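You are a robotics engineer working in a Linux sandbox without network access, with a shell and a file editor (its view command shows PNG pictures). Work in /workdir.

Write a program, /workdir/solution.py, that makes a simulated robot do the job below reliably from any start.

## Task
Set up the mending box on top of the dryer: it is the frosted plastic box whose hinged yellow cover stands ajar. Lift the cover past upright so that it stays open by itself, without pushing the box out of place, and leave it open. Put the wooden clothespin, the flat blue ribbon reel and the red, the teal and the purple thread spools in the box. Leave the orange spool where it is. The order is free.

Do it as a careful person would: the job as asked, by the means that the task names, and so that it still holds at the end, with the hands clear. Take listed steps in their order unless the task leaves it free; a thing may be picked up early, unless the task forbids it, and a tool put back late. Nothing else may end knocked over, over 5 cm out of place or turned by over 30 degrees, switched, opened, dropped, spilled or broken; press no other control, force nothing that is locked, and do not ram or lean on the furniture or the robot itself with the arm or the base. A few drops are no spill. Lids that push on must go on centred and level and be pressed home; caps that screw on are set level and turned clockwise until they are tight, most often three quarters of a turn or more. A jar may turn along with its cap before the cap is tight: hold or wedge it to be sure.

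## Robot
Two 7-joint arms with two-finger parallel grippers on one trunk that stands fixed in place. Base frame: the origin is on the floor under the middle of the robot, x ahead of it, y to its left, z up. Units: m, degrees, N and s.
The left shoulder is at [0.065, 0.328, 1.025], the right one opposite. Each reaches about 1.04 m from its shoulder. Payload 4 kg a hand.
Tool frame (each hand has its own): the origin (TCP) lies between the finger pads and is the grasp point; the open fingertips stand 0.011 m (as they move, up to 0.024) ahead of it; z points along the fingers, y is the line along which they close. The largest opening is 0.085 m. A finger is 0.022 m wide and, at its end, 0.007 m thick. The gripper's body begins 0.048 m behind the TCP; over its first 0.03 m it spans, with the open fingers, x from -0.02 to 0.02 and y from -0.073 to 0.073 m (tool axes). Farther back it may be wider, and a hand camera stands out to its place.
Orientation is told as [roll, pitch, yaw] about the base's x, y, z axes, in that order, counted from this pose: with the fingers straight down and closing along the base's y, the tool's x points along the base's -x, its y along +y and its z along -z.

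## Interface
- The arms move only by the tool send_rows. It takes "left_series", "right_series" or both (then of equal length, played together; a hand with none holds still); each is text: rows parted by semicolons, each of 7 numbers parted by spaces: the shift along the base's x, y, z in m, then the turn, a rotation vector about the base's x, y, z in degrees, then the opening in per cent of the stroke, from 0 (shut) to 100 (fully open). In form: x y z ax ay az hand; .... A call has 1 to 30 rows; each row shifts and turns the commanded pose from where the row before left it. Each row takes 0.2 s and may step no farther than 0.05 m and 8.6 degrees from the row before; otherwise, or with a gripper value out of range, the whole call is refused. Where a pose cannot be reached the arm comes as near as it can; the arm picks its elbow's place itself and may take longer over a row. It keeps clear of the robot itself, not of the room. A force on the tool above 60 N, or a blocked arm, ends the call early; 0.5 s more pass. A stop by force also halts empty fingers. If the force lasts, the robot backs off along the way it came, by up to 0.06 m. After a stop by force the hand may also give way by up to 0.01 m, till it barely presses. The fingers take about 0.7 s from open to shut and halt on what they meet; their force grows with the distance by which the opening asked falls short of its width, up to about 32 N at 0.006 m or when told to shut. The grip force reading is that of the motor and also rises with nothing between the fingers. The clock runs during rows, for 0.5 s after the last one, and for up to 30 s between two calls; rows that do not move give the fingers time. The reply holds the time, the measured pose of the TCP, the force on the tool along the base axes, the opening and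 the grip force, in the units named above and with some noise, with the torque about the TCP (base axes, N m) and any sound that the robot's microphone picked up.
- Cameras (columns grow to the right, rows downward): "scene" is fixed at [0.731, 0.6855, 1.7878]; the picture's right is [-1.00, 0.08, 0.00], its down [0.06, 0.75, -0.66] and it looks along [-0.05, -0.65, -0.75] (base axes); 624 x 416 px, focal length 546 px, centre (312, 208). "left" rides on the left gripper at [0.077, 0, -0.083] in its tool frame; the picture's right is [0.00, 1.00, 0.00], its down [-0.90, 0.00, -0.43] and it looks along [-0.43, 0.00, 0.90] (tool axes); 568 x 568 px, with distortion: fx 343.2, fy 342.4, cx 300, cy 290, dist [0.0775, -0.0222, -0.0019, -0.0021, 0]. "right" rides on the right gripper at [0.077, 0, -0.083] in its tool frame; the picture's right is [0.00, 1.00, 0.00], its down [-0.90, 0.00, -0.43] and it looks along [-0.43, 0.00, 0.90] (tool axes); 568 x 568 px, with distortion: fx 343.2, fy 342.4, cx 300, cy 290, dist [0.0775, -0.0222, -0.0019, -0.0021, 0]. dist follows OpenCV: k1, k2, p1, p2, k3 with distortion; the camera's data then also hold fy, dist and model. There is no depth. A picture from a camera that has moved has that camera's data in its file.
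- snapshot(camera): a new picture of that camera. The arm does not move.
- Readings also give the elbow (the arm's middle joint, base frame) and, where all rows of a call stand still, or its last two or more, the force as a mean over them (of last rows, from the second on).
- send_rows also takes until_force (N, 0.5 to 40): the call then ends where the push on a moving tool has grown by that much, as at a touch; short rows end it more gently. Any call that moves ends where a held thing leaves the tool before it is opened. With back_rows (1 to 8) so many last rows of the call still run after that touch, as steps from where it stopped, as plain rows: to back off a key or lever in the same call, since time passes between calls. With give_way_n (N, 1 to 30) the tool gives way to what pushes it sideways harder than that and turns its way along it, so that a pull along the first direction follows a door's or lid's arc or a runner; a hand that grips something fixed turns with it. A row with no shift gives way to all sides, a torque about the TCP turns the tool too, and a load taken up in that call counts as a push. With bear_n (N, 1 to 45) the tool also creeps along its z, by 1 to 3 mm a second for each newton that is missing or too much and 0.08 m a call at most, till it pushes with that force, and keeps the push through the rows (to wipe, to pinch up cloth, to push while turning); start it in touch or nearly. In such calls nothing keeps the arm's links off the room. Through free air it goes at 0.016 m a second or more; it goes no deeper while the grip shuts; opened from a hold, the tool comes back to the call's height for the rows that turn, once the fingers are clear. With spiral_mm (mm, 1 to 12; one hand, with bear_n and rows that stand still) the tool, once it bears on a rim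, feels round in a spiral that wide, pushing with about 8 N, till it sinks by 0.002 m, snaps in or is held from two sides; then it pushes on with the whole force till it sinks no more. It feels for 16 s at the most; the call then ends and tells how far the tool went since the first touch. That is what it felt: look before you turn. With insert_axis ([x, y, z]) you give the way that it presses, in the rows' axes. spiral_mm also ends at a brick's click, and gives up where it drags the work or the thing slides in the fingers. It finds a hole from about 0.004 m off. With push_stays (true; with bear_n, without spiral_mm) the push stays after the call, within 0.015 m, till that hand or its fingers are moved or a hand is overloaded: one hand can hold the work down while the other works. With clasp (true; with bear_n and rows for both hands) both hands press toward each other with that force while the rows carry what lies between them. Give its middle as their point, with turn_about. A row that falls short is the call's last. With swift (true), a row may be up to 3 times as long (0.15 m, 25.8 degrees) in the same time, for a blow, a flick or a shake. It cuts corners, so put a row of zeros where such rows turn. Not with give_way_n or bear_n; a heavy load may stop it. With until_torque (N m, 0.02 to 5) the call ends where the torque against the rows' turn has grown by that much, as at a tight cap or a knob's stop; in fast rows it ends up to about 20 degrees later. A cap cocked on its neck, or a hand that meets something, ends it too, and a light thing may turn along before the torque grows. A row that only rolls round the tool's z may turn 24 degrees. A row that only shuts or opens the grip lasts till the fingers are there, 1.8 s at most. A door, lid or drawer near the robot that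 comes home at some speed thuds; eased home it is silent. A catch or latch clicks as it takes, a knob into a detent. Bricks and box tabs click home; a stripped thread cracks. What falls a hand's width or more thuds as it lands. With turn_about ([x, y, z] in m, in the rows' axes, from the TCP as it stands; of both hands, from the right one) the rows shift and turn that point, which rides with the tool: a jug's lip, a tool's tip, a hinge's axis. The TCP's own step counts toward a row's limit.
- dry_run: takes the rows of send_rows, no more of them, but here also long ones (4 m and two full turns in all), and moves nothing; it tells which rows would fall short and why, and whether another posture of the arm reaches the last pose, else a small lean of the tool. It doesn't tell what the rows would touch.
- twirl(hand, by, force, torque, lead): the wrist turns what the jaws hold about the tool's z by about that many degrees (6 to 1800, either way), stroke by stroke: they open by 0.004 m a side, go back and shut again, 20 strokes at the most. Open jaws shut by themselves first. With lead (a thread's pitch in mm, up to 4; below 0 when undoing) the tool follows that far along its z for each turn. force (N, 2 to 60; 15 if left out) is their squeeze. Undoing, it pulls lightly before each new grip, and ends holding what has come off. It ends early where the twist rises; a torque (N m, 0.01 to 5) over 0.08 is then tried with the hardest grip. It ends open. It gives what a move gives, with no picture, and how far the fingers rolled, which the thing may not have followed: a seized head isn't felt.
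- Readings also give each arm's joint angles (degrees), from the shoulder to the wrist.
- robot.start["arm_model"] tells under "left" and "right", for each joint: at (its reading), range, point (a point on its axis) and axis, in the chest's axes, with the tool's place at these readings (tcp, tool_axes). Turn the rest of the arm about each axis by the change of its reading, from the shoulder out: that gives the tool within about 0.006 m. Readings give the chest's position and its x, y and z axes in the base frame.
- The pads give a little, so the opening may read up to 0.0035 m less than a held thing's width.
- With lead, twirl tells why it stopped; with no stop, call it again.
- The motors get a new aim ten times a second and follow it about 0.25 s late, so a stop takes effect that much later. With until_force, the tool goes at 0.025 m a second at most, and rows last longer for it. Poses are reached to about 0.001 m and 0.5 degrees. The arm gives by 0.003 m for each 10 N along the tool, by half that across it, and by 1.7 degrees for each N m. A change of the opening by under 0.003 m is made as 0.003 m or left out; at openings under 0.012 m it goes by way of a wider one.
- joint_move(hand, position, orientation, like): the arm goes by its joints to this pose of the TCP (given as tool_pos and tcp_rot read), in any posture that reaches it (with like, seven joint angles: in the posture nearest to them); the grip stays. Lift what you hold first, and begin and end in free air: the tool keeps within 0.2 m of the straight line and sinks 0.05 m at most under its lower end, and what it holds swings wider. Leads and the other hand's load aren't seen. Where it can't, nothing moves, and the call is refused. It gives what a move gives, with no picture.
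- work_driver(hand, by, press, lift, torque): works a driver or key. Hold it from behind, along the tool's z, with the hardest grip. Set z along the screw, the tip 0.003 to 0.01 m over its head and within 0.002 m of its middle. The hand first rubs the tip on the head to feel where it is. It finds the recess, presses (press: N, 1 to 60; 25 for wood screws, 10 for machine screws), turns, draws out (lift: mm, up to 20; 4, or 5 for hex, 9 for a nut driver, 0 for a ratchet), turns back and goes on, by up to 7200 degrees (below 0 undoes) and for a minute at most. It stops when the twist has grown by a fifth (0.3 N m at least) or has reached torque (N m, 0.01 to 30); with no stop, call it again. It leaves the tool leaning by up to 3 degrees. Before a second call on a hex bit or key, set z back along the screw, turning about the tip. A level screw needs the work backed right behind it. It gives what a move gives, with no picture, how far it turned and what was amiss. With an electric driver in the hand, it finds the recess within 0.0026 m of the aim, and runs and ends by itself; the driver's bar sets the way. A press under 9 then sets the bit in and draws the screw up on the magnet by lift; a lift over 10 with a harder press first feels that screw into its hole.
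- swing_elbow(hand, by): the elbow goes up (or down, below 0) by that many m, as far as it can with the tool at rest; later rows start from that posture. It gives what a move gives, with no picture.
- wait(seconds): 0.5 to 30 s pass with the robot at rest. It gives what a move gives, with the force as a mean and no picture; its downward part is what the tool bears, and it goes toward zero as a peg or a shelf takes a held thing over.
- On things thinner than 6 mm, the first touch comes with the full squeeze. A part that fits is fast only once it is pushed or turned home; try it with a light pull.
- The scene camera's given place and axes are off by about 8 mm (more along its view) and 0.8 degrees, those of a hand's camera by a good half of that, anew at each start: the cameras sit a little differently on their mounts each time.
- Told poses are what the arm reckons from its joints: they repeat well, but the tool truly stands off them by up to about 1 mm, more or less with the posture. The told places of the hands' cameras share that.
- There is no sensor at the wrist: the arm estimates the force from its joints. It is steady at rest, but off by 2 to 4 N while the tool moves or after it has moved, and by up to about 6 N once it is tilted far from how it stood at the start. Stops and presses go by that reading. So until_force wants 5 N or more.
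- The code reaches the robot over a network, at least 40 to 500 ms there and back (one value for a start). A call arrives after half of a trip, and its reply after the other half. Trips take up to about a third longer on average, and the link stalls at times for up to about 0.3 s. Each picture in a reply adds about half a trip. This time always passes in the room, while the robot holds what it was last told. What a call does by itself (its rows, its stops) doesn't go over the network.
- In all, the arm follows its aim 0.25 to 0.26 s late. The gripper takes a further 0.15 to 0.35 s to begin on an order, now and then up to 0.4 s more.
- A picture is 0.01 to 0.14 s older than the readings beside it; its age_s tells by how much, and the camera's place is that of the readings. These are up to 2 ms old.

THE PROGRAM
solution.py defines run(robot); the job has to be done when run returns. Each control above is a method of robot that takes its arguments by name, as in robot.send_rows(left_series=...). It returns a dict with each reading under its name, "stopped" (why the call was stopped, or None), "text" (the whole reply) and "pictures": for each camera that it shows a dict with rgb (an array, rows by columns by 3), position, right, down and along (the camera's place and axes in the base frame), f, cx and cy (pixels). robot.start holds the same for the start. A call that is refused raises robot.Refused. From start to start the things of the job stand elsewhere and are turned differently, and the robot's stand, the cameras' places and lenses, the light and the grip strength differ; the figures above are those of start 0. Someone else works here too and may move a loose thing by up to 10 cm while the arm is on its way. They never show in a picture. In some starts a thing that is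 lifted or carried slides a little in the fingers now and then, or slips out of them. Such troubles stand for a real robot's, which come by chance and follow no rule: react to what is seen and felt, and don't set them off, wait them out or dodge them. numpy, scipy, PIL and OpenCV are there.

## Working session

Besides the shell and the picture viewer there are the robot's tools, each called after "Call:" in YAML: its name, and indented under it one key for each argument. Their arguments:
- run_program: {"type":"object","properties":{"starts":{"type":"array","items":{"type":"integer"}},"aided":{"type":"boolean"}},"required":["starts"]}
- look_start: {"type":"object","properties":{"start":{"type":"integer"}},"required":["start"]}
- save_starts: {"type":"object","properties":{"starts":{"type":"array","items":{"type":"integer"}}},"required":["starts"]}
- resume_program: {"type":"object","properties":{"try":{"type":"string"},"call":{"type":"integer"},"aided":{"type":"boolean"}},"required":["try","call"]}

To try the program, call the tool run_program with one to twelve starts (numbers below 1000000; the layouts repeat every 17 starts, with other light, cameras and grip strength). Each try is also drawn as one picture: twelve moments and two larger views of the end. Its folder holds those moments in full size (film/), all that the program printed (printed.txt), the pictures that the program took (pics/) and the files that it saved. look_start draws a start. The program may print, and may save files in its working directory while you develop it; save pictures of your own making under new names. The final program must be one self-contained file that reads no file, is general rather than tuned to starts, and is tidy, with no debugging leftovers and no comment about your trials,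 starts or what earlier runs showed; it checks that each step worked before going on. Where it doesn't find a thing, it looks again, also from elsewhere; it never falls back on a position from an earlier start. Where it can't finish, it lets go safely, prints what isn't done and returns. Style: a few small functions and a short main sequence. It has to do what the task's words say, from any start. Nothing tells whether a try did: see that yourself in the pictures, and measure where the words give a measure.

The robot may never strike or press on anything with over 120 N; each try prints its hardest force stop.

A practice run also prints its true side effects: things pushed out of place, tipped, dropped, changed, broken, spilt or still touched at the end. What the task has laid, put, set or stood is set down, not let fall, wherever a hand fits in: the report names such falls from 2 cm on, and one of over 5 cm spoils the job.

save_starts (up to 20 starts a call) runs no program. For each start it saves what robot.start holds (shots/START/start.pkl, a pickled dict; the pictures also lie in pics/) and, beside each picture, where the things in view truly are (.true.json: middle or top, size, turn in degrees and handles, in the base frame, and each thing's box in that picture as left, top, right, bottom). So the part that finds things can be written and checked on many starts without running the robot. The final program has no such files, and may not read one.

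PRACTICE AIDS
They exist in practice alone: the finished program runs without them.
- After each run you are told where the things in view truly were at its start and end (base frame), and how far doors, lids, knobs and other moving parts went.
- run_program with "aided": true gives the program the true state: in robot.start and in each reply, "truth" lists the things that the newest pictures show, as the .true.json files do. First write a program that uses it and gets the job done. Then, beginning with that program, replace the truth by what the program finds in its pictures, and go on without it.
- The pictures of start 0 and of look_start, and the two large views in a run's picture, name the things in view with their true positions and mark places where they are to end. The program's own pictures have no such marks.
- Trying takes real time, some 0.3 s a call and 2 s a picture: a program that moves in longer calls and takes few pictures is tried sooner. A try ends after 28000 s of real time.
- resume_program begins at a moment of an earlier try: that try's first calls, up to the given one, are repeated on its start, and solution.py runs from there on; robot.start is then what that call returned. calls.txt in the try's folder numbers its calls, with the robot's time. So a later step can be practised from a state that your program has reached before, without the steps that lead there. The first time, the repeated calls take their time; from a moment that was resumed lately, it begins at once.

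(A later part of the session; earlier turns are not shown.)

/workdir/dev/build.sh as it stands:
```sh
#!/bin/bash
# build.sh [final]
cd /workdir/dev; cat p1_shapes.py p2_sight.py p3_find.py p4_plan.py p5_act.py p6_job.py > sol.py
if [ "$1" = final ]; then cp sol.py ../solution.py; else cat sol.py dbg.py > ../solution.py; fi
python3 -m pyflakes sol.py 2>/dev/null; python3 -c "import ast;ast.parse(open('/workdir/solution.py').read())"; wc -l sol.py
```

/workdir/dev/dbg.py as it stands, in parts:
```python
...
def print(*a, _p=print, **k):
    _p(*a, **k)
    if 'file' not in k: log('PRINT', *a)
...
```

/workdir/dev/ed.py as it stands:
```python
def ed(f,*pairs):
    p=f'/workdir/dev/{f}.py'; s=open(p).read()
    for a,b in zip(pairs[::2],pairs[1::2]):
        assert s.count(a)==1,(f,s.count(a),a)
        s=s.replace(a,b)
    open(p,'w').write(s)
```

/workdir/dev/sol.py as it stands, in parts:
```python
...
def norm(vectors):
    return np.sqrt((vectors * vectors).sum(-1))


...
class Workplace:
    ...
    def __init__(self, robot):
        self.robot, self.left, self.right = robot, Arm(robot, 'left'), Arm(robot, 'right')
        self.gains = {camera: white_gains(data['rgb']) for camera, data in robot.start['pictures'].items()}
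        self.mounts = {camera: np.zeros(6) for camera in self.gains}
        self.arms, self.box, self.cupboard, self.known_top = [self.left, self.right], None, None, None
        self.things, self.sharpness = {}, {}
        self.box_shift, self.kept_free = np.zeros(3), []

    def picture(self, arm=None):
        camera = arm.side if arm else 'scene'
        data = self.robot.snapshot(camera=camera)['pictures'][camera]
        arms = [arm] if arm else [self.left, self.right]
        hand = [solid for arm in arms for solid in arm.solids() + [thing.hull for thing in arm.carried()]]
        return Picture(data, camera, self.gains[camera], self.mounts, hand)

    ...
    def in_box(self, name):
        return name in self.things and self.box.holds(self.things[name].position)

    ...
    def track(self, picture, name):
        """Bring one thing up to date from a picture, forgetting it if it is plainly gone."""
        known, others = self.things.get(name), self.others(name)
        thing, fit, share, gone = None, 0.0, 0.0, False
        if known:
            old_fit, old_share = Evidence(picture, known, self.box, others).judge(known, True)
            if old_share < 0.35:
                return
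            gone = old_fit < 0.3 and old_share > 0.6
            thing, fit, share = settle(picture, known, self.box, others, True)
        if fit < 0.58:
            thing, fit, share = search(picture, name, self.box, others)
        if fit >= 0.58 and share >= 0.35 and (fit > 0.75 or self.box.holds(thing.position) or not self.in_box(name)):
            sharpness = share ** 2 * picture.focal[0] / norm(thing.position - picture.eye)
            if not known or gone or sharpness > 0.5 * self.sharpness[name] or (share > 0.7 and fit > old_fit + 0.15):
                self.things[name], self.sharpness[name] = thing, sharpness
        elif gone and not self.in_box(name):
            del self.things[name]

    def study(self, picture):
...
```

View /workdir/dev/m0.png

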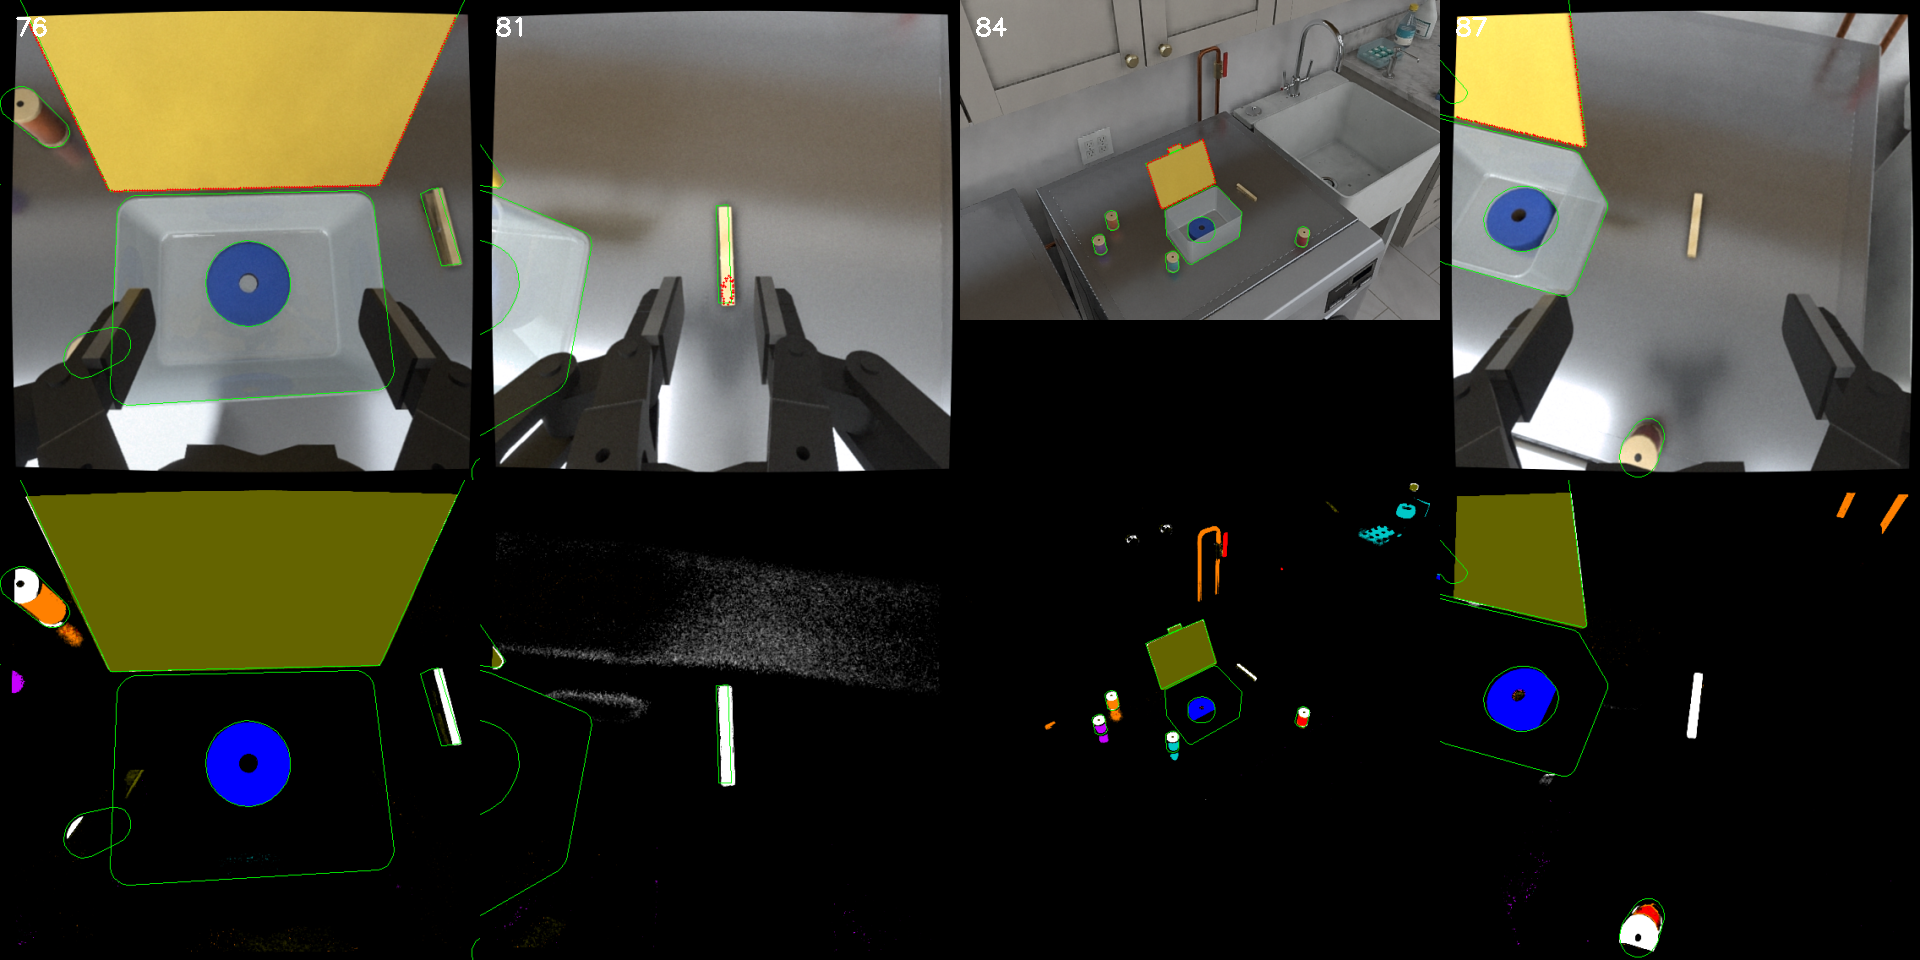

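```bash
cd /workdir/dev; export OMP_NUM_THREADS=1 OPENBLAS_NUM_THREADS=1; python3 - <<'E'
from ed import ed
ed('p5_act','''        elif gone and not self.in_box(name):
            del self.things[name]
''','''        elif gone and not self.in_box(name) and norm(known.position - self.missed_at.get(name, 0)) > 0.012:
            self.missed_at[name] = self.things.pop(name).position
''','''        """Bring one thing up to date from a picture, forgetting it if it is plainly gone."""''','''        """Bring one thing up to date from a picture.

        It is forgotten if it is plainly gone, unless it was missed there before and then seen there again.
        """''','self.things, self.sharpness = {}, {}','self.things, self.sharpness, self.missed_at = {}, {}, {}')
E
./build.sh; python3 -c "print([(s,s%17) for s in (12,1000,1002,1004,1007,1009,1010,1012,1014,1016)])"
```

```text
1317 sol.py
[(12, 12), (1000, 14), (1002, 16), (1004, 1), (1007, 4), (1009, 6), (1010, 7), (1012, 9), (1014, 11), (1016, 13)]
```

Call:
run_program:
  starts: [12,1000,1002,1004,1007,1009,1010,1012,1014,1016]
  aided: true

```text
start 12: the program ran to its end; ended at 360 s after 142 calls; force stops 0; side effects: none; picture: runs/014_start12/film.png
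truly, at the start (base frame, m): freezer box lid middle [0.856, 0.07, 1.105], turned to 28.8 degrees (shut 0.0, open 125.0); clothespin middle [0.734, 0.096, 0.983], turned 68.0 degrees; freezer box middle [0.85, 0.07, 1.025], turned -90.0 degrees; ribbon reel middle [0.927, -0.128, 0.99], turned 105.0 degrees; thread spool middle [0.787, 0.329, 1.002], turned 161.0 degrees; thread spool middle [0.847, -0.076, 1.002], turned 81.0 degrees; thread spool middle [0.813, 0.255, 1.002], turned -140.0 degrees; dryer chime key middle [0.553, -0.246, 0.873], slid to -0.0 (shut 0.0, open 0.002); dryer low heat key middle [0.553, -0.189, 0.873], slid to -0.0 (shut 0.0, open 0.002); washer chime key middle [0.553, 0.49, 0.873], slid to -0.0 (shut 0.0, open 0.002); dryer more dry key middle [0.553, -0.132, 0.873], slid to -0.0 (shut 0.0, open 0.002); washer soak key middle [0.553, 0.547, 0.873], slid to -0.0 (shut 0.0, open 0.002); dryer power key middle [0.553, 0.124, 0.851], slid to -0.0 (shut 0.0, open 0.002); dryer program dial middle [0.546, 0.041, 0.902], turned to 0.0 degrees (shut 0.0, open 315.0); washer hot key middle [0.553, 0.604, 0.873], slid to -0.0 (shut 0.0, open 0.002); dryer start key middle [0.553, -0.049, 0.851], slid to -0.0 (shut 0.0, open 0.002)
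truly, at the end (base frame, m): freezer box lid middle [0.943, 0.07, 1.13], turned to 118.9 degrees (shut 0.0, open 125.0); freezer box middle [0.85, 0.07, 1.025], turned -90.0 degrees; ribbon reel middle [0.861, 0.072, 0.994], turned 171.0 degrees; thread spool middle [0.84, 0.064, 1.026], turned 149.0 degrees; thread spool middle [0.875, 0.021, 1.006], turned 75.0 degrees; thread spool middle [0.875, 0.06, 1.026], turned -153.0 degrees; dryer chime key middle [0.553, -0.246, 0.873], slid to -0.0 (shut 0.0, open 0.002); washer chime key middle [0.553, 0.49, 0.873], slid to -0.0 (shut 0.0, open 0.002); dryer low heat key middle [0.553, -0.189, 0.873], slid to -0.0 (shut 0.0, open 0.002); washer soak key middle [0.553, 0.547, 0.873], slid to -0.0 (shut 0.0, open 0.002)
truly, parts that move: freezer box lid turns from 0 (shut) to 125 (open) degrees: 28.8 at the start, 28.8 to 118.9 on the way, 118.9 at the end; dryer chime key slides from 0 (shut) to 2 (open) mm: -0 at the start, -0 to -0 on the way, -0 at the end; dryer low heat key slides from 0 (shut) to 2 (open) mm: -0 at the start, -0 to -0 on the way, -0 at the end; washer chime key slides from 0 (shut) to 2 (open) mm: -0 at the start, -0 to -0 on the way, -0 at the end; dryer more dry key slides from 0 (shut) to 2 (open) mm: -0 at the start, -0 to -0 on the way, -0 at the end; washer soak key slides from 0 (shut) to 2 (open) mm: -0 at the start, -0 to -0 on the way, -0 at the end; dryer power key slides from 0 (shut) to 2 (open) mm: -0 at the start, -0 to -0 on the way, -0 at the end; dryer program dial turns from 0 (shut) to 315 (open) degrees: 0 at the start, 0 to 0 on the way, 0 at the end
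Done.

start 1000: the program ran to its end; ended at 453 s after 162 calls; force stops 0; side effects: none; picture: runs/014_start1000/film.png
truly, at the start (base frame, m): freezer box lid middle [0.867, 0.081, 1.105], turned to 28.8 degrees (shut 0.0, open 125.0); clothespin middle [0.807, -0.06, 0.983], turned -176.0 degrees; freezer box middle [0.863, 0.085, 1.025], turned -135.0 degrees; ribbon reel middle [0.936, -0.17, 0.99], turned -42.0 degrees; thread spool middle [0.826, 0.287, 1.002], turned -175.0 degrees; thread spool middle [0.622, -0.144, 1.002], turned -66.0 degrees; thread spool middle [0.972, 0.03, 1.002], turned -93.0 degrees; dryer more dry key middle [0.51, 0.152, 0.873], slid to -0.0 (shut 0.0, open 0.002); dryer program dial middle [0.627, 0.28, 0.902], turned to 0.0 degrees (shut 0.0, open 315.0); dryer low heat key middle [0.47, 0.112, 0.873], slid to -0.0 (shut 0.0, open 0.002); dryer start key middle [0.569, 0.21, 0.851], slid to -0.0 (shut 0.0, open 0.002); dryer chime key middle [0.429, 0.071, 0.873], slid to -0.0 (shut 0.0, open 0.002); dryer power key middle [0.691, 0.333, 0.851], slid to -0.0 (shut 0.0, open 0.002)
truly, at the end (base frame, m): freezer box lid middle [0.929, 0.019, 1.131], turned to 118.1 degrees (shut 0.0, open 125.0); clothespin middle [0.868, 0.059, 1.007], turned -89.0 degrees; freezer box middle [0.864, 0.084, 1.025], turned -135.0 degrees; ribbon reel middle [0.877, 0.079, 0.994], turned -23.0 degrees; thread spool middle [0.86, 0.025, 1.006], turned 160.0 degrees; thread spool middle [0.898, 0.087, 1.026], turned -40.0 degrees; thread spool middle [0.858, 0.083, 1.026], turned -134.0 degrees; dryer program dial middle [0.627, 0.28, 0.902], turned to 0.0 degrees (shut 0.0, open 315.0); dryer more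 dry key middle [0.51, 0.152, 0.873], slid to -0.0 (shut 0.0, open 0.002); tap spout middle [0.589, -0.759, 1.13], turned to 0.0 degrees (shut 0.0, open 60.0)
truly, parts that move: freezer box lid turns from 0 (shut) to 125 (open) degrees: 28.8 at the start, 28.8 to 118.1 on the way, 118.1 at the end; dryer more dry key slides from 0 (shut) to 2 (open) mm: -0 at the start, -0 to -0 on the way, -0 at the end; dryer program dial turns from 0 (shut) to 315 (open) degrees: 0 at the start, 0 to 0 on the way, 0 at the end; dryer low heat key slides from 0 (shut) to 2 (open) mm: -0 at the start, -0 to -0 on the way, -0 at the end; dryer start key slides from 0 (shut) to 2 (open) mm: -0 at the start, -0 to -0 on the way, -0 at the end; dryer chime key slides from 0 (shut) to 2 (open) mm: -0 at the start, -0 to -0 on the way, -0 at the end; dryer power key slides from 0 (shut) to 2 (open) mm: -0 at the start, -0 to -0 on the way, -0 at the end; tap spout turns from 0 (shut) to 60 (open) degrees: 0 at the start, 0 to 0 on the way, 0 at the end
Done.

start 1002: the program ran to its end; ended at 469 s after 172 calls; force stops 0; side effects: none; picture: runs/014_start1002/film.png
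truly, at the start (base frame, m): freezer box lid middle [0.856, 0.07, 1.105], turned to 28.8 degrees (shut 0.0, open 125.0); clothespin middle [0.903, -0.114, 0.983], turned 98.0 degrees; freezer box middle [0.85, 0.07, 1.025], turned -90.0 degrees; ribbon reel middle [0.797, -0.252, 0.99], turned -77.0 degrees; thread spool middle [0.956, 0.31, 1.002], turned 130.0 degrees; thread spool middle [0.689, -0.124, 1.002], turned 94.0 degrees; thread spool middle [0.811, 0.186, 1.002], turned 52.0 degrees; dryer chime key middle [0.553, -0.246, 0.873], slid to -0.0 (shut 0.0, open 0.002); dryer low heat key middle [0.553, -0.189, 0.873], slid to -0.0 (shut 0.0, open 0.002); washer chime key middle [0.553, 0.49, 0.873], slid to -0.0 (shut 0.0, open 0.002); dryer more dry key middle [0.553, -0.132, 0.873], slid to -0.0 (shut 0.0, open 0.002); washer soak key middle [0.553, 0.547, 0.873], slid to -0.0 (shut 0.0, open 0.002); dryer power key middle [0.553, 0.124, 0.851], slid to -0.0 (shut 0.0, open 0.002); dryer program dial middle [0.546, 0.041, 0.902], turned to 0.0 degrees (shut 0.0, open 315.0); washer hot key middle [0.553, 0.604, 0.873], slid to -0.0 (shut 0.0, open 0.002); dryer start key middle [0.553, -0.049, 0.851], slid to -0.0 (shut 0.0, open 0.002)
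truly, at the end (base frame, m): freezer box lid middle [0.944, 0.07, 1.131], turned to 117.6 degrees (shut 0.0, open 125.0); clothespin middle [0.866, 0.09, 1.007], turned 96.0 degrees; freezer box middle [0.853, 0.071, 1.025], turned -91.0 degrees; ribbon reel middle [0.86, 0.072, 0.994], turned -1.0 degrees; thread spool middle [0.839, 0.064, 1.026], turned 131.0 degrees; thread spool middle [0.88, 0.026, 1.006], turned 89.0 degrees; thread spool middle [0.875, 0.062, 1.026], turned 96.0 degrees; dryer chime key middle [0.553, -0.246, 0.873], slid to -0.0 (shut 0.0, open 0.002); dryer low heat key middle [0.553, -0.189, 0.873], slid to -0.0 (shut 0.0, open 0.002)
truly, parts that move: freezer box lid turns from 0 (shut) to 125 (open) degrees: 28.8 at the start, 28.8 to 117.6 on the way, 117.6 at the end; dryer chime key slides from 0 (shut) to 2 (open) mm: -0 at the start, -0 to -0 on the way, -0 at the end; dryer low heat key slides from 0 (shut) to 2 (open) mm: -0 at the start, -0 to -0 on the way, -0 at the end; washer chime key slides from 0 (shut) to 2 (open) mm: -0 at the start, -0 to -0 on the way, -0 at the end; dryer more dry key slides from 0 (shut) to 2 (open) mm: -0 at the start, -0 to -0 on the way, -0 at the end; washer soak key slides from 0 (shut) to 2 (open) mm: -0 at the start, -0 to -0 on the way, -0 at the end; dryer power key slides from 0 (shut) to 2 (open) mm: -0 at the start, -0 to -0 on the way, -0 at the end; dryer program dial turns from 0 (shut) to 315 (open) degrees: 0 at the start, 0 to 0 on the way, 0 at the end
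Done.

start 1004: the program ran to its end; ended at 359 s after 133 calls; force stops 0; side effects: none; picture: runs/014_start1004/film.png
truly, at the start (base frame, m): freezer box lid middle [0.556, 0.57, 1.105], turned to 28.8 degrees (shut 0.0, open 125.0); freezer box middle [0.55, 0.57, 1.025], turned -90.0 degrees; ribbon reel middle [0.806, 0.245, 0.99], turned 114.0 degrees; thread spool middle [0.609, 0.802, 1.002], turned -44.0 degrees; thread spool middle [0.582, 0.3, 1.002], turned 86.0 degrees; thread spool middle [0.454, 0.629, 1.002], turned 99.0 degrees; dryer program dial middle [0.246, 0.541, 0.902], turned to 0.0 degrees (shut 0.0, open 315.0); dryer power key middle [0.253, 0.624, 0.851], slid to -0.0 (shut 0.0, open 0.002); dryer start key middle [0.253, 0.451, 0.851], slid to -0.0 (shut 0.0, open 0.002); dryer more dry key middle [0.253, 0.368, 0.873], slid to -0.0 (shut 0.0, open 0.002); utility sponge middle [0.6, -0.63, 0.931]
truly, at the end (base frame, m): freezer box lid middle [0.642, 0.57, 1.131], turned to 116.9 degrees (shut 0.0, open 125.0); freezer box middle [0.551, 0.57, 1.025], turned -90.0 degrees; ribbon reel middle [0.55, 0.571, 0.994], turned 99.0 degrees; thread spool middle [0.531, 0.565, 1.026], turned -57.0 degrees; thread spool middle [0.578, 0.619, 1.006], turned 136.0 degrees; thread spool middle [0.562, 0.586, 1.026], turned 106.0 degrees; clothespin jaw middle [0.566, 0.555, 1.015], turned to -0.0 degrees (shut 0.0, open 16.0); dryer more dry key middle [0.253, 0.368, 0.873], slid to -0.0 (shut 0.0, open 0.002); dryer low heat key middle [0.253, 0.311, 0.873], slid to -0.0 (shut 0.0, open 0.002); dryer chime key middle [0.253, 0.254, 0.873], slid to -0.0 (shut 0.0, open 0.002); dryer program dial middle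 [0.246, 0.541, 0.902], turned to 0.0 degrees (shut 0.0, open 315.0); dryer start key middle [0.253, 0.451, 0.851], slid to -0.0 (shut 0.0, open 0.002)
truly, parts that move: freezer box lid turns from 0 (shut) to 125 (open) degrees: 28.8 at the start, 28.8 to 116.9 on the way, 116.9 at the end; dryer program dial turns from 0 (shut) to 315 (open) degrees: 0 at the start, 0 to 0 on the way, 0 at the end; dryer power key slides from 0 (shut) to 2 (open) mm: -0 at the start, -0 to -0 on the way, -0 at the end; dryer start key slides from 0 (shut) to 2 (open) mm: -0 at the start, -0 to -0 on the way, -0 at the end; dryer more dry key slides from 0 (shut) to 2 (open) mm: -0 at the start, -0 to -0 on the way, -0 at the end; clothespin jaw turns from 0 (shut) to 16 (open) degrees: -0 at the start, -0 to -0 on the way, -0 at the end; dryer low heat key slides from 0 (shut) to 2 (open) mm: -0 at the start, -0 to -0 on the way, -0 at the end; dryer chime key slides from 0 (shut) to 2 (open) mm: -0 at the start, -0 to -0 on the way, -0 at the end
Done.

start 1007: the program ran to its end; ended at 498 s after 172 calls; force stops 0; side effects: none; picture: runs/014_start1007/film.png
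truly, at the start (base frame, m): freezer box lid middle [0.867, 0.01, 1.105], turned to 28.8 degrees (shut 0.0, open 125.0); clothespin middle [0.641, -0.074, 0.983], turned -38.0 degrees; freezer box middle [0.863, 0.014, 1.025], turned -135.0 degrees; ribbon reel middle [0.756, -0.22, 0.99], turned 54.0 degrees; thread spool middle [0.812, 0.197, 1.002], turned 103.0 degrees; thread spool middle [0.8, -0.273, 1.002], turned 9.0 degrees; thread spool middle [0.948, 0.098, 1.002], turned 158.0 degrees; dryer program dial middle [0.627, 0.209, 0.902], turned to 0.0 degrees (shut 0.0, open 315.0); dryer more dry key middle [0.51, 0.081, 0.873], slid to -0.0 (shut 0.0, open 0.002); dryer start key middle [0.569, 0.14, 0.851], slid to -0.0 (shut 0.0, open 0.002); clothespin jaw middle [0.643, -0.072, 0.991], turned to -0.0 degrees (shut 0.0, open 16.0); dryer low heat key middle [0.47, 0.041, 0.873], slid to -0.0 (shut 0.0, open 0.002); dryer chime key middle [0.429, 0.001, 0.873], slid to -0.0 (shut 0.0, open 0.002); dryer power key middle [0.691, 0.262, 0.851], slid to -0.0 (shut 0.0, open 0.002)
truly, at the end (base frame, m): freezer box lid middle [0.929, -0.052, 1.131], turned to 117.8 degrees (shut 0.0, open 125.0); freezer box middle [0.863, 0.013, 1.025], turned -135.0 degrees; ribbon reel middle [0.876, 0.006, 0.994], turned 54.0 degrees; thread spool middle [0.864, 0.021, 1.026], turned 75.0 degrees; thread spool middle [0.896, 0.001, 1.026], turned 19.0 degrees; thread spool middle [0.848, -0.053, 1.006], turned -180.0 degrees; dryer program dial middle [0.627, 0.209, 0.902], turned to 0.0 degrees (shut 0.0, open 315.0)
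truly, parts that move: freezer box lid turns from 0 (shut) to 125 (open) degrees: 28.8 at the start, 28.8 to 117.8 on the way, 117.8 at the end; dryer program dial turns from 0 (shut) to 315 (open) degrees: 0 at the start, 0 to 0 on the way, 0 at the end; dryer more dry key slides from 0 (shut) to 2 (open) mm: -0 at the start, -0 to -0 on the way, -0 at the end; dryer start key slides from 0 (shut) to 2 (open) mm: -0 at the start, -0 to -0 on the way, -0 at the end; clothespin jaw turns from 0 (shut) to 16 (open) degrees: -0 at the start, -0 to -0 on the way, -0 at the end; dryer low heat key slides from 0 (shut) to 2 (open) mm: -0 at the start, -0 to -0 on the way, -0 at the end; dryer chime key slides from 0 (shut) to 2 (open) mm: -0 at the start, -0 to -0 on the way, -0 at the end; dryer power key slides from 0 (shut) to 2 (open) mm: -0 at the start, -0 to -0 on the way, -0 at the end
Trouble: it found no way there; nothing moved
Trouble: the left hand did not arrive (None)
Trouble: it found no way there; nothing moved
Trouble: the left hand did not arrive (None)
Trouble: it found no way there; nothing moved
Done.

start 1009: the program ran to its end; ended at 414 s after 159 calls; force stops 0; side effects: none; picture: runs/014_start1009/film.png
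truly, at the start (base frame, m): freezer box lid middle [0.796, 0.01, 1.105], turned to 28.8 degrees (shut 0.0, open 125.0); clothespin middle [0.65, 0.03, 0.983], turned -138.0 degrees; freezer box middle [0.792, 0.014, 1.025], turned -135.0 degrees; ribbon reel middle [0.775, -0.342, 0.99], turned -150.0 degrees; thread spool middle [0.991, -0.007, 1.002], turned -24.0 degrees; thread spool middle [0.746, -0.151, 1.002], turned 4.0 degrees; thread spool middle [0.738, 0.19, 1.002], turned -36.0 degrees; dryer program dial middle [0.556, 0.209, 0.902], turned to 0.0 degrees (shut 0.0, open 315.0); dryer start key middle [0.498, 0.14, 0.851], slid to -0.0 (shut 0.0, open 0.002); dryer more dry key middle [0.439, 0.081, 0.873], slid to -0.0 (shut 0.0, open 0.002); dryer power key middle [0.62, 0.262, 0.851], slid to -0.0 (shut 0.0, open 0.002); dryer low heat key middle [0.399, 0.041, 0.873], slid to -0.0 (shut 0.0, open 0.002); dryer chime key middle [0.359, 0.001, 0.873], slid to -0.0 (shut 0.0, open 0.002); clothespin jaw middle [0.651, 0.029, 0.991], turned to -0.0 degrees (shut 0.0, open 16.0)
truly, at the end (base frame, m): freezer box lid middle [0.859, -0.052, 1.131], turned to 118.1 degrees (shut 0.0, open 125.0); freezer box middle [0.793, 0.012, 1.025], turned -135.0 degrees; ribbon reel middle [0.79, 0.012, 0.994], turned -160.0 degrees; thread spool middle [0.781, 0.031, 1.026], turned -37.0 degrees; thread spool middle [0.845, 0.023, 1.006], turned 23.0 degrees; thread spool middle [0.809, 0.005, 1.026], turned -48.0 degrees; dryer program dial middle [0.556, 0.209, 0.902], turned to 0.0 degrees (shut 0.0, open 315.0)
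truly, parts that move: freezer box lid turns from 0 (shut) to 125 (open) degrees: 28.8 at the start, 28.8 to 118.1 on the way, 118.1 at the end; dryer program dial turns from 0 (shut) to 315 (open) degrees: 0 at the start, 0 to 0 on the way, 0 at the end; dryer start key slides from 0 (shut) to 2 (open) mm: -0 at the start, -0 to -0 on the way, -0 at the end; dryer more dry key slides from 0 (shut) to 2 (open) mm: -0 at the start, -0 to -0 on the way, -0 at the end; dryer power key slides from 0 (shut) to 2 (open) mm: -0 at the start, -0 to -0 on the way, -0 at the end; dryer low heat key slides from 0 (shut) to 2 (open) mm: -0 at the start, -0 to -0 on the way, -0 at the end; dryer chime key slides from 0 (shut) to 2 (open) mm: -0 at the start, -0 to -0 on the way, -0 at the end; clothespin jaw turns from 0 (shut) to 16 (open) degrees: -0 at the start, -0 to 0.1 on the way, -0 at the end
Done.

start 1010: the program ran to its end; ended at 423 s after 142 calls; force stops 0; side effects: none; picture: runs/014_start1010/film.png
truly, at the start (base frame, m): freezer box lid middle [0.856, 0.12, 1.105], turned to 28.8 degrees (shut 0.0, open 125.0); clothespin middle [0.913, -0.021, 0.983], turned -97.0 degrees; freezer box middle [0.85, 0.12, 1.025], turned -90.0 degrees; ribbon reel middle [1.05, -0.191, 0.99], turned 135.0 degrees; thread spool middle [0.724, 0.171, 1.002], turned -118.0 degrees; thread spool middle [0.743, -0.106, 1.002], turned -165.0 degrees; thread spool middle [0.946, 0.35, 1.002], turned 170.0 degrees; dryer chime key middle [0.553, -0.196, 0.873], slid to -0.0 (shut 0.0, open 0.002); dryer power key middle [0.553, 0.174, 0.851], slid to -0.0 (shut 0.0, open 0.002); dryer low heat key middle [0.553, -0.139, 0.873], slid to -0.0 (shut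 0.0, open 0.002); washer chime key middle [0.553, 0.54, 0.873], slid to -0.0 (shut 0.0, open 0.002); dryer program dial middle [0.546, 0.091, 0.902], turned to 0.0 degrees (shut 0.0, open 315.0); dryer more dry key middle [0.553, -0.082, 0.873], slid to -0.0 (shut 0.0, open 0.002); washer soak key middle [0.553, 0.597, 0.873], slid to -0.0 (shut 0.0, open 0.002); washer hot key middle [0.553, 0.654, 0.873], slid to -0.0 (shut 0.0, open 0.002)
truly, at the end (base frame, m): freezer box lid middle [0.944, 0.12, 1.131], turned to 117.4 degrees (shut 0.0, open 125.0); freezer box middle [0.853, 0.121, 1.025], turned -91.0 degrees; ribbon reel middle [0.856, 0.121, 0.994], turned 177.0 degrees; thread spool middle [0.837, 0.114, 1.026], turned -109.0 degrees; thread spool middle [0.882, 0.073, 1.006], turned 180.0 degrees; thread spool middle [0.872, 0.113, 1.026], turned 144.0 degrees; dryer chime key middle [0.553, -0.196, 0.873], slid to -0.0 (shut 0.0, open 0.002); washer chime key middle [0.553, 0.54, 0.873], slid to -0.0 (shut 0.0, open 0.002)
truly, parts that move: freezer box lid turns from 0 (shut) to 125 (open) degrees: 28.8 at the start, 28.8 to 117.4 on the way, 117.4 at the end; dryer chime key slides from 0 (shut) to 2 (open) mm: -0 at the start, -0 to -0 on the way, -0 at the end; dryer power key slides from 0 (shut) to 2 (open) mm: -0 at the start, -0 to -0 on the way, -0 at the end; dryer low heat key slides from 0 (shut) to 2 (open) mm: -0 at the start, -0 to -0 on the way, -0 at the end; washer chime key slides from 0 (shut) to 2 (open) mm: -0 at the start, -0 to -0 on the way, -0 at the end; dryer program dial turns from 0 (shut) to 315 (open) degrees: 0 at the start, 0 to 0 on the way, 0 at the end; dryer more dry key slides from 0 (shut) to 2 (open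) mm: -0 at the start, -0 to -0 on the way, -0 at the end; washer soak key slides from 0 (shut) to 2 (open) mm: -0 at the start, -0 to -0 on the way, -0 at the end
Done.

start 1012: the program ran to its end; ended at 570 s after 202 calls; force stops 0; side effects: none; picture: runs/014_start1012/film.png
truly, at the start (base frame, m): freezer box lid middle [0.856, 0.07, 1.105], turned to 28.8 degrees (shut 0.0, open 125.0); clothespin middle [0.753, 0.139, 0.983], turned 153.0 degrees; freezer box middle [0.85, 0.07, 1.025], turned -90.0 degrees; ribbon reel middle [0.855, -0.206, 0.99], turned -146.0 degrees; thread spool middle [0.979, 0.053, 1.002], turned -17.0 degrees; thread spool middle [0.746, -0.102, 1.002], turned 9.0 degrees; thread spool middle [0.877, 0.233, 1.002], turned 33.0 degrees; dryer chime key middle [0.553, -0.246, 0.873], slid to -0.0 (shut 0.0, open 0.002); dryer low heat key middle [0.553, -0.189, 0.873], slid to -0.0 (shut 0.0, open 0.002); washer chime key middle [0.553, 0.49, 0.873], slid to -0.0 (shut 0.0, open 0.002); dryer more dry key middle [0.553, -0.132, 0.873], slid to -0.0 (shut 0.0, open 0.002); washer soak key middle [0.553, 0.547, 0.873], slid to -0.0 (shut 0.0, open 0.002); dryer power key middle [0.553, 0.124, 0.851], slid to -0.0 (shut 0.0, open 0.002); dryer program dial middle [0.546, 0.041, 0.902], turned to 0.0 degrees (shut 0.0, open 315.0); washer hot key middle [0.553, 0.604, 0.873], slid to -0.0 (shut 0.0, open 0.002); dryer start key middle [0.553, -0.049, 0.851], slid to -0.0 (shut 0.0, open 0.002)
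truly, at the end (base frame, m): freezer box lid middle [0.946, 0.069, 1.131], turned to 117.9 degrees (shut 0.0, open 125.0); clothespin middle [0.868, 0.091, 1.007], turned 96.0 degrees; freezer box middle [0.854, 0.071, 1.025], turned -91.0 degrees; ribbon reel middle [0.865, 0.073, 0.994], turned -123.0 degrees; thread spool middle [0.843, 0.065, 1.026], turned -27.0 degrees; thread spool middle [0.883, 0.025, 1.006], turned -1.0 degrees; thread spool middle [0.88, 0.061, 1.026], turned 26.0 degrees; dryer chime key middle [0.553, -0.246, 0.873], slid to -0.0 (shut 0.0, open 0.002); dryer low heat key middle [0.553, -0.189, 0.873], slid to -0.0 (shut 0.0, open 0.002)
truly, parts that move: freezer box lid turns from 0 (shut) to 125 (open) degrees: 28.8 at the start, 28 to 117.9 on the way, 117.9 at the end; dryer chime key slides from 0 (shut) to 2 (open) mm: -0 at the start, -0 to -0 on the way, -0 at the end; dryer low heat key slides from 0 (shut) to 2 (open) mm: -0 at the start, -0 to -0 on the way, -0 at the end; washer chime key slides from 0 (shut) to 2 (open) mm: -0 at the start, -0 to -0 on the way, -0 at the end; dryer more dry key slides from 0 (shut) to 2 (open) mm: -0 at the start, -0 to -0 on the way, -0 at the end; washer soak key slides from 0 (shut) to 2 (open) mm: -0 at the start, -0 to -0 on the way, -0 at the end; dryer power key slides from 0 (shut) to 2 (open) mm: -0 at the start, -0 to -0 on the way, -0 at the end; dryer program dial turns from 0 (shut) to 315 (open) degrees: 0 at the start, 0 to 0 on the way, 0 at the end
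Done.

start 1014: the program ran to its end; ended at 381 s after 140 calls; force stops 0; side effects: none; picture: runs/014_start1014/film.png
truly, at the start (base frame, m): freezer box lid middle [0.796, 0.01, 1.105], turned to 28.8 degrees (shut 0.0, open 125.0); clothespin middle [0.615, -0.085, 0.983], turned 172.0 degrees; freezer box middle [0.792, 0.014, 1.025], turned -135.0 degrees; ribbon reel middle [0.863, -0.29, 0.99], turned -73.0 degrees; thread spool middle [0.859, 0.241, 1.002], turned 115.0 degrees; thread spool middle [0.497, -0.1, 1.002], turned 31.0 degrees; thread spool middle [0.721, 0.119, 1.002], turned -164.0 degrees; dryer program dial middle [0.556, 0.209, 0.902], turned to 0.0 degrees (shut 0.0, open 315.0); dryer start key middle [0.498, 0.14, 0.851], slid to -0.0 (shut 0.0, open 0.002); dryer more dry key middle [0.439, 0.081, 0.873], slid to -0.0 (shut 0.0, open 0.002); clothespin jaw middle [0.615, -0.087, 0.991], turned to -0.0 degrees (shut 0.0, open 16.0); dryer power key middle [0.62, 0.262, 0.851], slid to -0.0 (shut 0.0, open 0.002); dryer low heat key middle [0.399, 0.041, 0.873], slid to -0.0 (shut 0.0, open 0.002); dryer chime key middle [0.359, 0.001, 0.873], slid to -0.0 (shut 0.0, open 0.002)
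truly, at the end (base frame, m): freezer box lid middle [0.857, -0.051, 1.131], turned to 117.6 degrees (shut 0.0, open 125.0); freezer box middle [0.792, 0.013, 1.025], turned -135.0 degrees; ribbon reel middle [0.792, 0.013, 0.994], turned -72.0 degrees; thread spool middle [0.782, 0.035, 1.026], turned 73.0 degrees; thread spool middle [0.847, 0.026, 1.006], turned 73.0 degrees; thread spool middle [0.809, 0.008, 1.026], turned -168.0 degrees; dryer program dial middle [0.556, 0.209, 0.902], turned to 0.0 degrees (shut 0.0, open 315.0)
truly, parts that move: freezer box lid turns from 0 (shut) to 125 (open) degrees: 28.8 at the start, 28.8 to 117.6 on the way, 117.6 at the end; dryer program dial turns from 0 (shut) to 315 (open) degrees: 0 at the start, 0 to 0 on the way, 0 at the end; dryer start key slides from 0 (shut) to 2 (open) mm: -0 at the start, -0 to -0 on the way, -0 at the end; dryer more dry key slides from 0 (shut) to 2 (open) mm: -0 at the start, -0 to -0 on the way, -0 at the end; clothespin jaw turns from 0 (shut) to 16 (open) degrees: -0 at the start, -0 to -0 on the way, -0 at the end; dryer power key slides from 0 (shut) to 2 (open) mm: -0 at the start, -0 to -0 on the way, -0 at the end; dryer low heat key slides from 0 (shut) to 2 (open) mm: -0 at the start, -0 to -0 on the way, -0 at the end; dryer chime key slides from 0 (shut) to 2 (open) mm: -0 at the start, -0 to -0 on the way, -0 at the end
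Done.

start 1016: the program ran to its end; ended at 414 s after 143 calls; force stops 0; side effects: none; picture: runs/014_start1016/film.png
truly, at the start (base frame, m): freezer box lid middle [0.796, 0.01, 1.105], turned to 28.8 degrees (shut 0.0, open 125.0); clothespin middle [0.624, -0.023, 0.983], turned -97.0 degrees; freezer box middle [0.792, 0.014, 1.025], turned -135.0 degrees; ribbon reel middle [0.566, -0.158, 0.99], turned -171.0 degrees; thread spool middle [0.984, -0.049, 1.002], turned 33.0 degrees; thread spool middle [0.465, -0.092, 1.002], turned -137.0 degrees; thread spool middle [0.723, 0.076, 1.002], turned 140.0 degrees; dryer program dial middle [0.556, 0.209, 0.902], turned to 0.0 degrees (shut 0.0, open 315.0); dryer start key middle [0.498, 0.14, 0.851], slid to -0.0 (shut 0.0, open 0.002); dryer more dry key middle [0.439, 0.081, 0.873], slid to -0.0 (shut 0.0, open 0.002); dryer power key middle [0.62, 0.262, 0.851], slid to -0.0 (shut 0.0, open 0.002); dryer low heat key middle [0.399, 0.041, 0.873], slid to -0.0 (shut 0.0, open 0.002); dryer chime key middle [0.359, 0.001, 0.873], slid to -0.0 (shut 0.0, open 0.002); clothespin jaw middle [0.626, -0.023, 0.991], turned to -0.0 degrees (shut 0.0, open 16.0)
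truly, at the end (base frame, m): freezer box lid middle [0.857, -0.052, 1.131], turned to 118.2 degrees (shut 0.0, open 125.0); freezer box middle [0.792, 0.014, 1.025], turned -135.0 degrees; ribbon reel middle [0.797, 0.015, 0.994], turned -146.0 degrees; thread spool middle [0.786, 0.038, 1.026], turned -1.0 degrees; thread spool middle [0.851, 0.029, 1.006], turned -104.0 degrees; thread spool middle [0.814, 0.011, 1.026], turned 147.0 degrees; dryer program dial middle [0.556, 0.209, 0.902], turned to 0.0 degrees (shut 0.0, open 315.0)
truly, parts that move: freezer box lid turns from 0 (shut) to 125 (open) degrees: 28.8 at the start, 28.8 to 118.2 on the way, 118.2 at the end; dryer program dial turns from 0 (shut) to 315 (open) degrees: 0 at the start, 0 to 0 on the way, 0 at the end; dryer start key slides from 0 (shut) to 2 (open) mm: -0 at the start, -0 to -0 on the way, -0 at the end; dryer more dry key slides from 0 (shut) to 2 (open) mm: -0 at the start, -0 to -0 on the way, -0 at the end; dryer power key slides from 0 (shut) to 2 (open) mm: -0 at the start, -0 to -0 on the way, -0 at the end; dryer low heat key slides from 0 (shut) to 2 (open) mm: -0 at the start, -0 to -0 on the way, -0 at the end; dryer chime key slides from 0 (shut) to 2 (open) mm: -0 at the start, -0 to -0 on the way, -0 at the end; clothespin jaw turns from 0 (shut) to 16 (open) degrees: -0 at the start, -0 to -0 on the way, -0 at the end
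Done.
```

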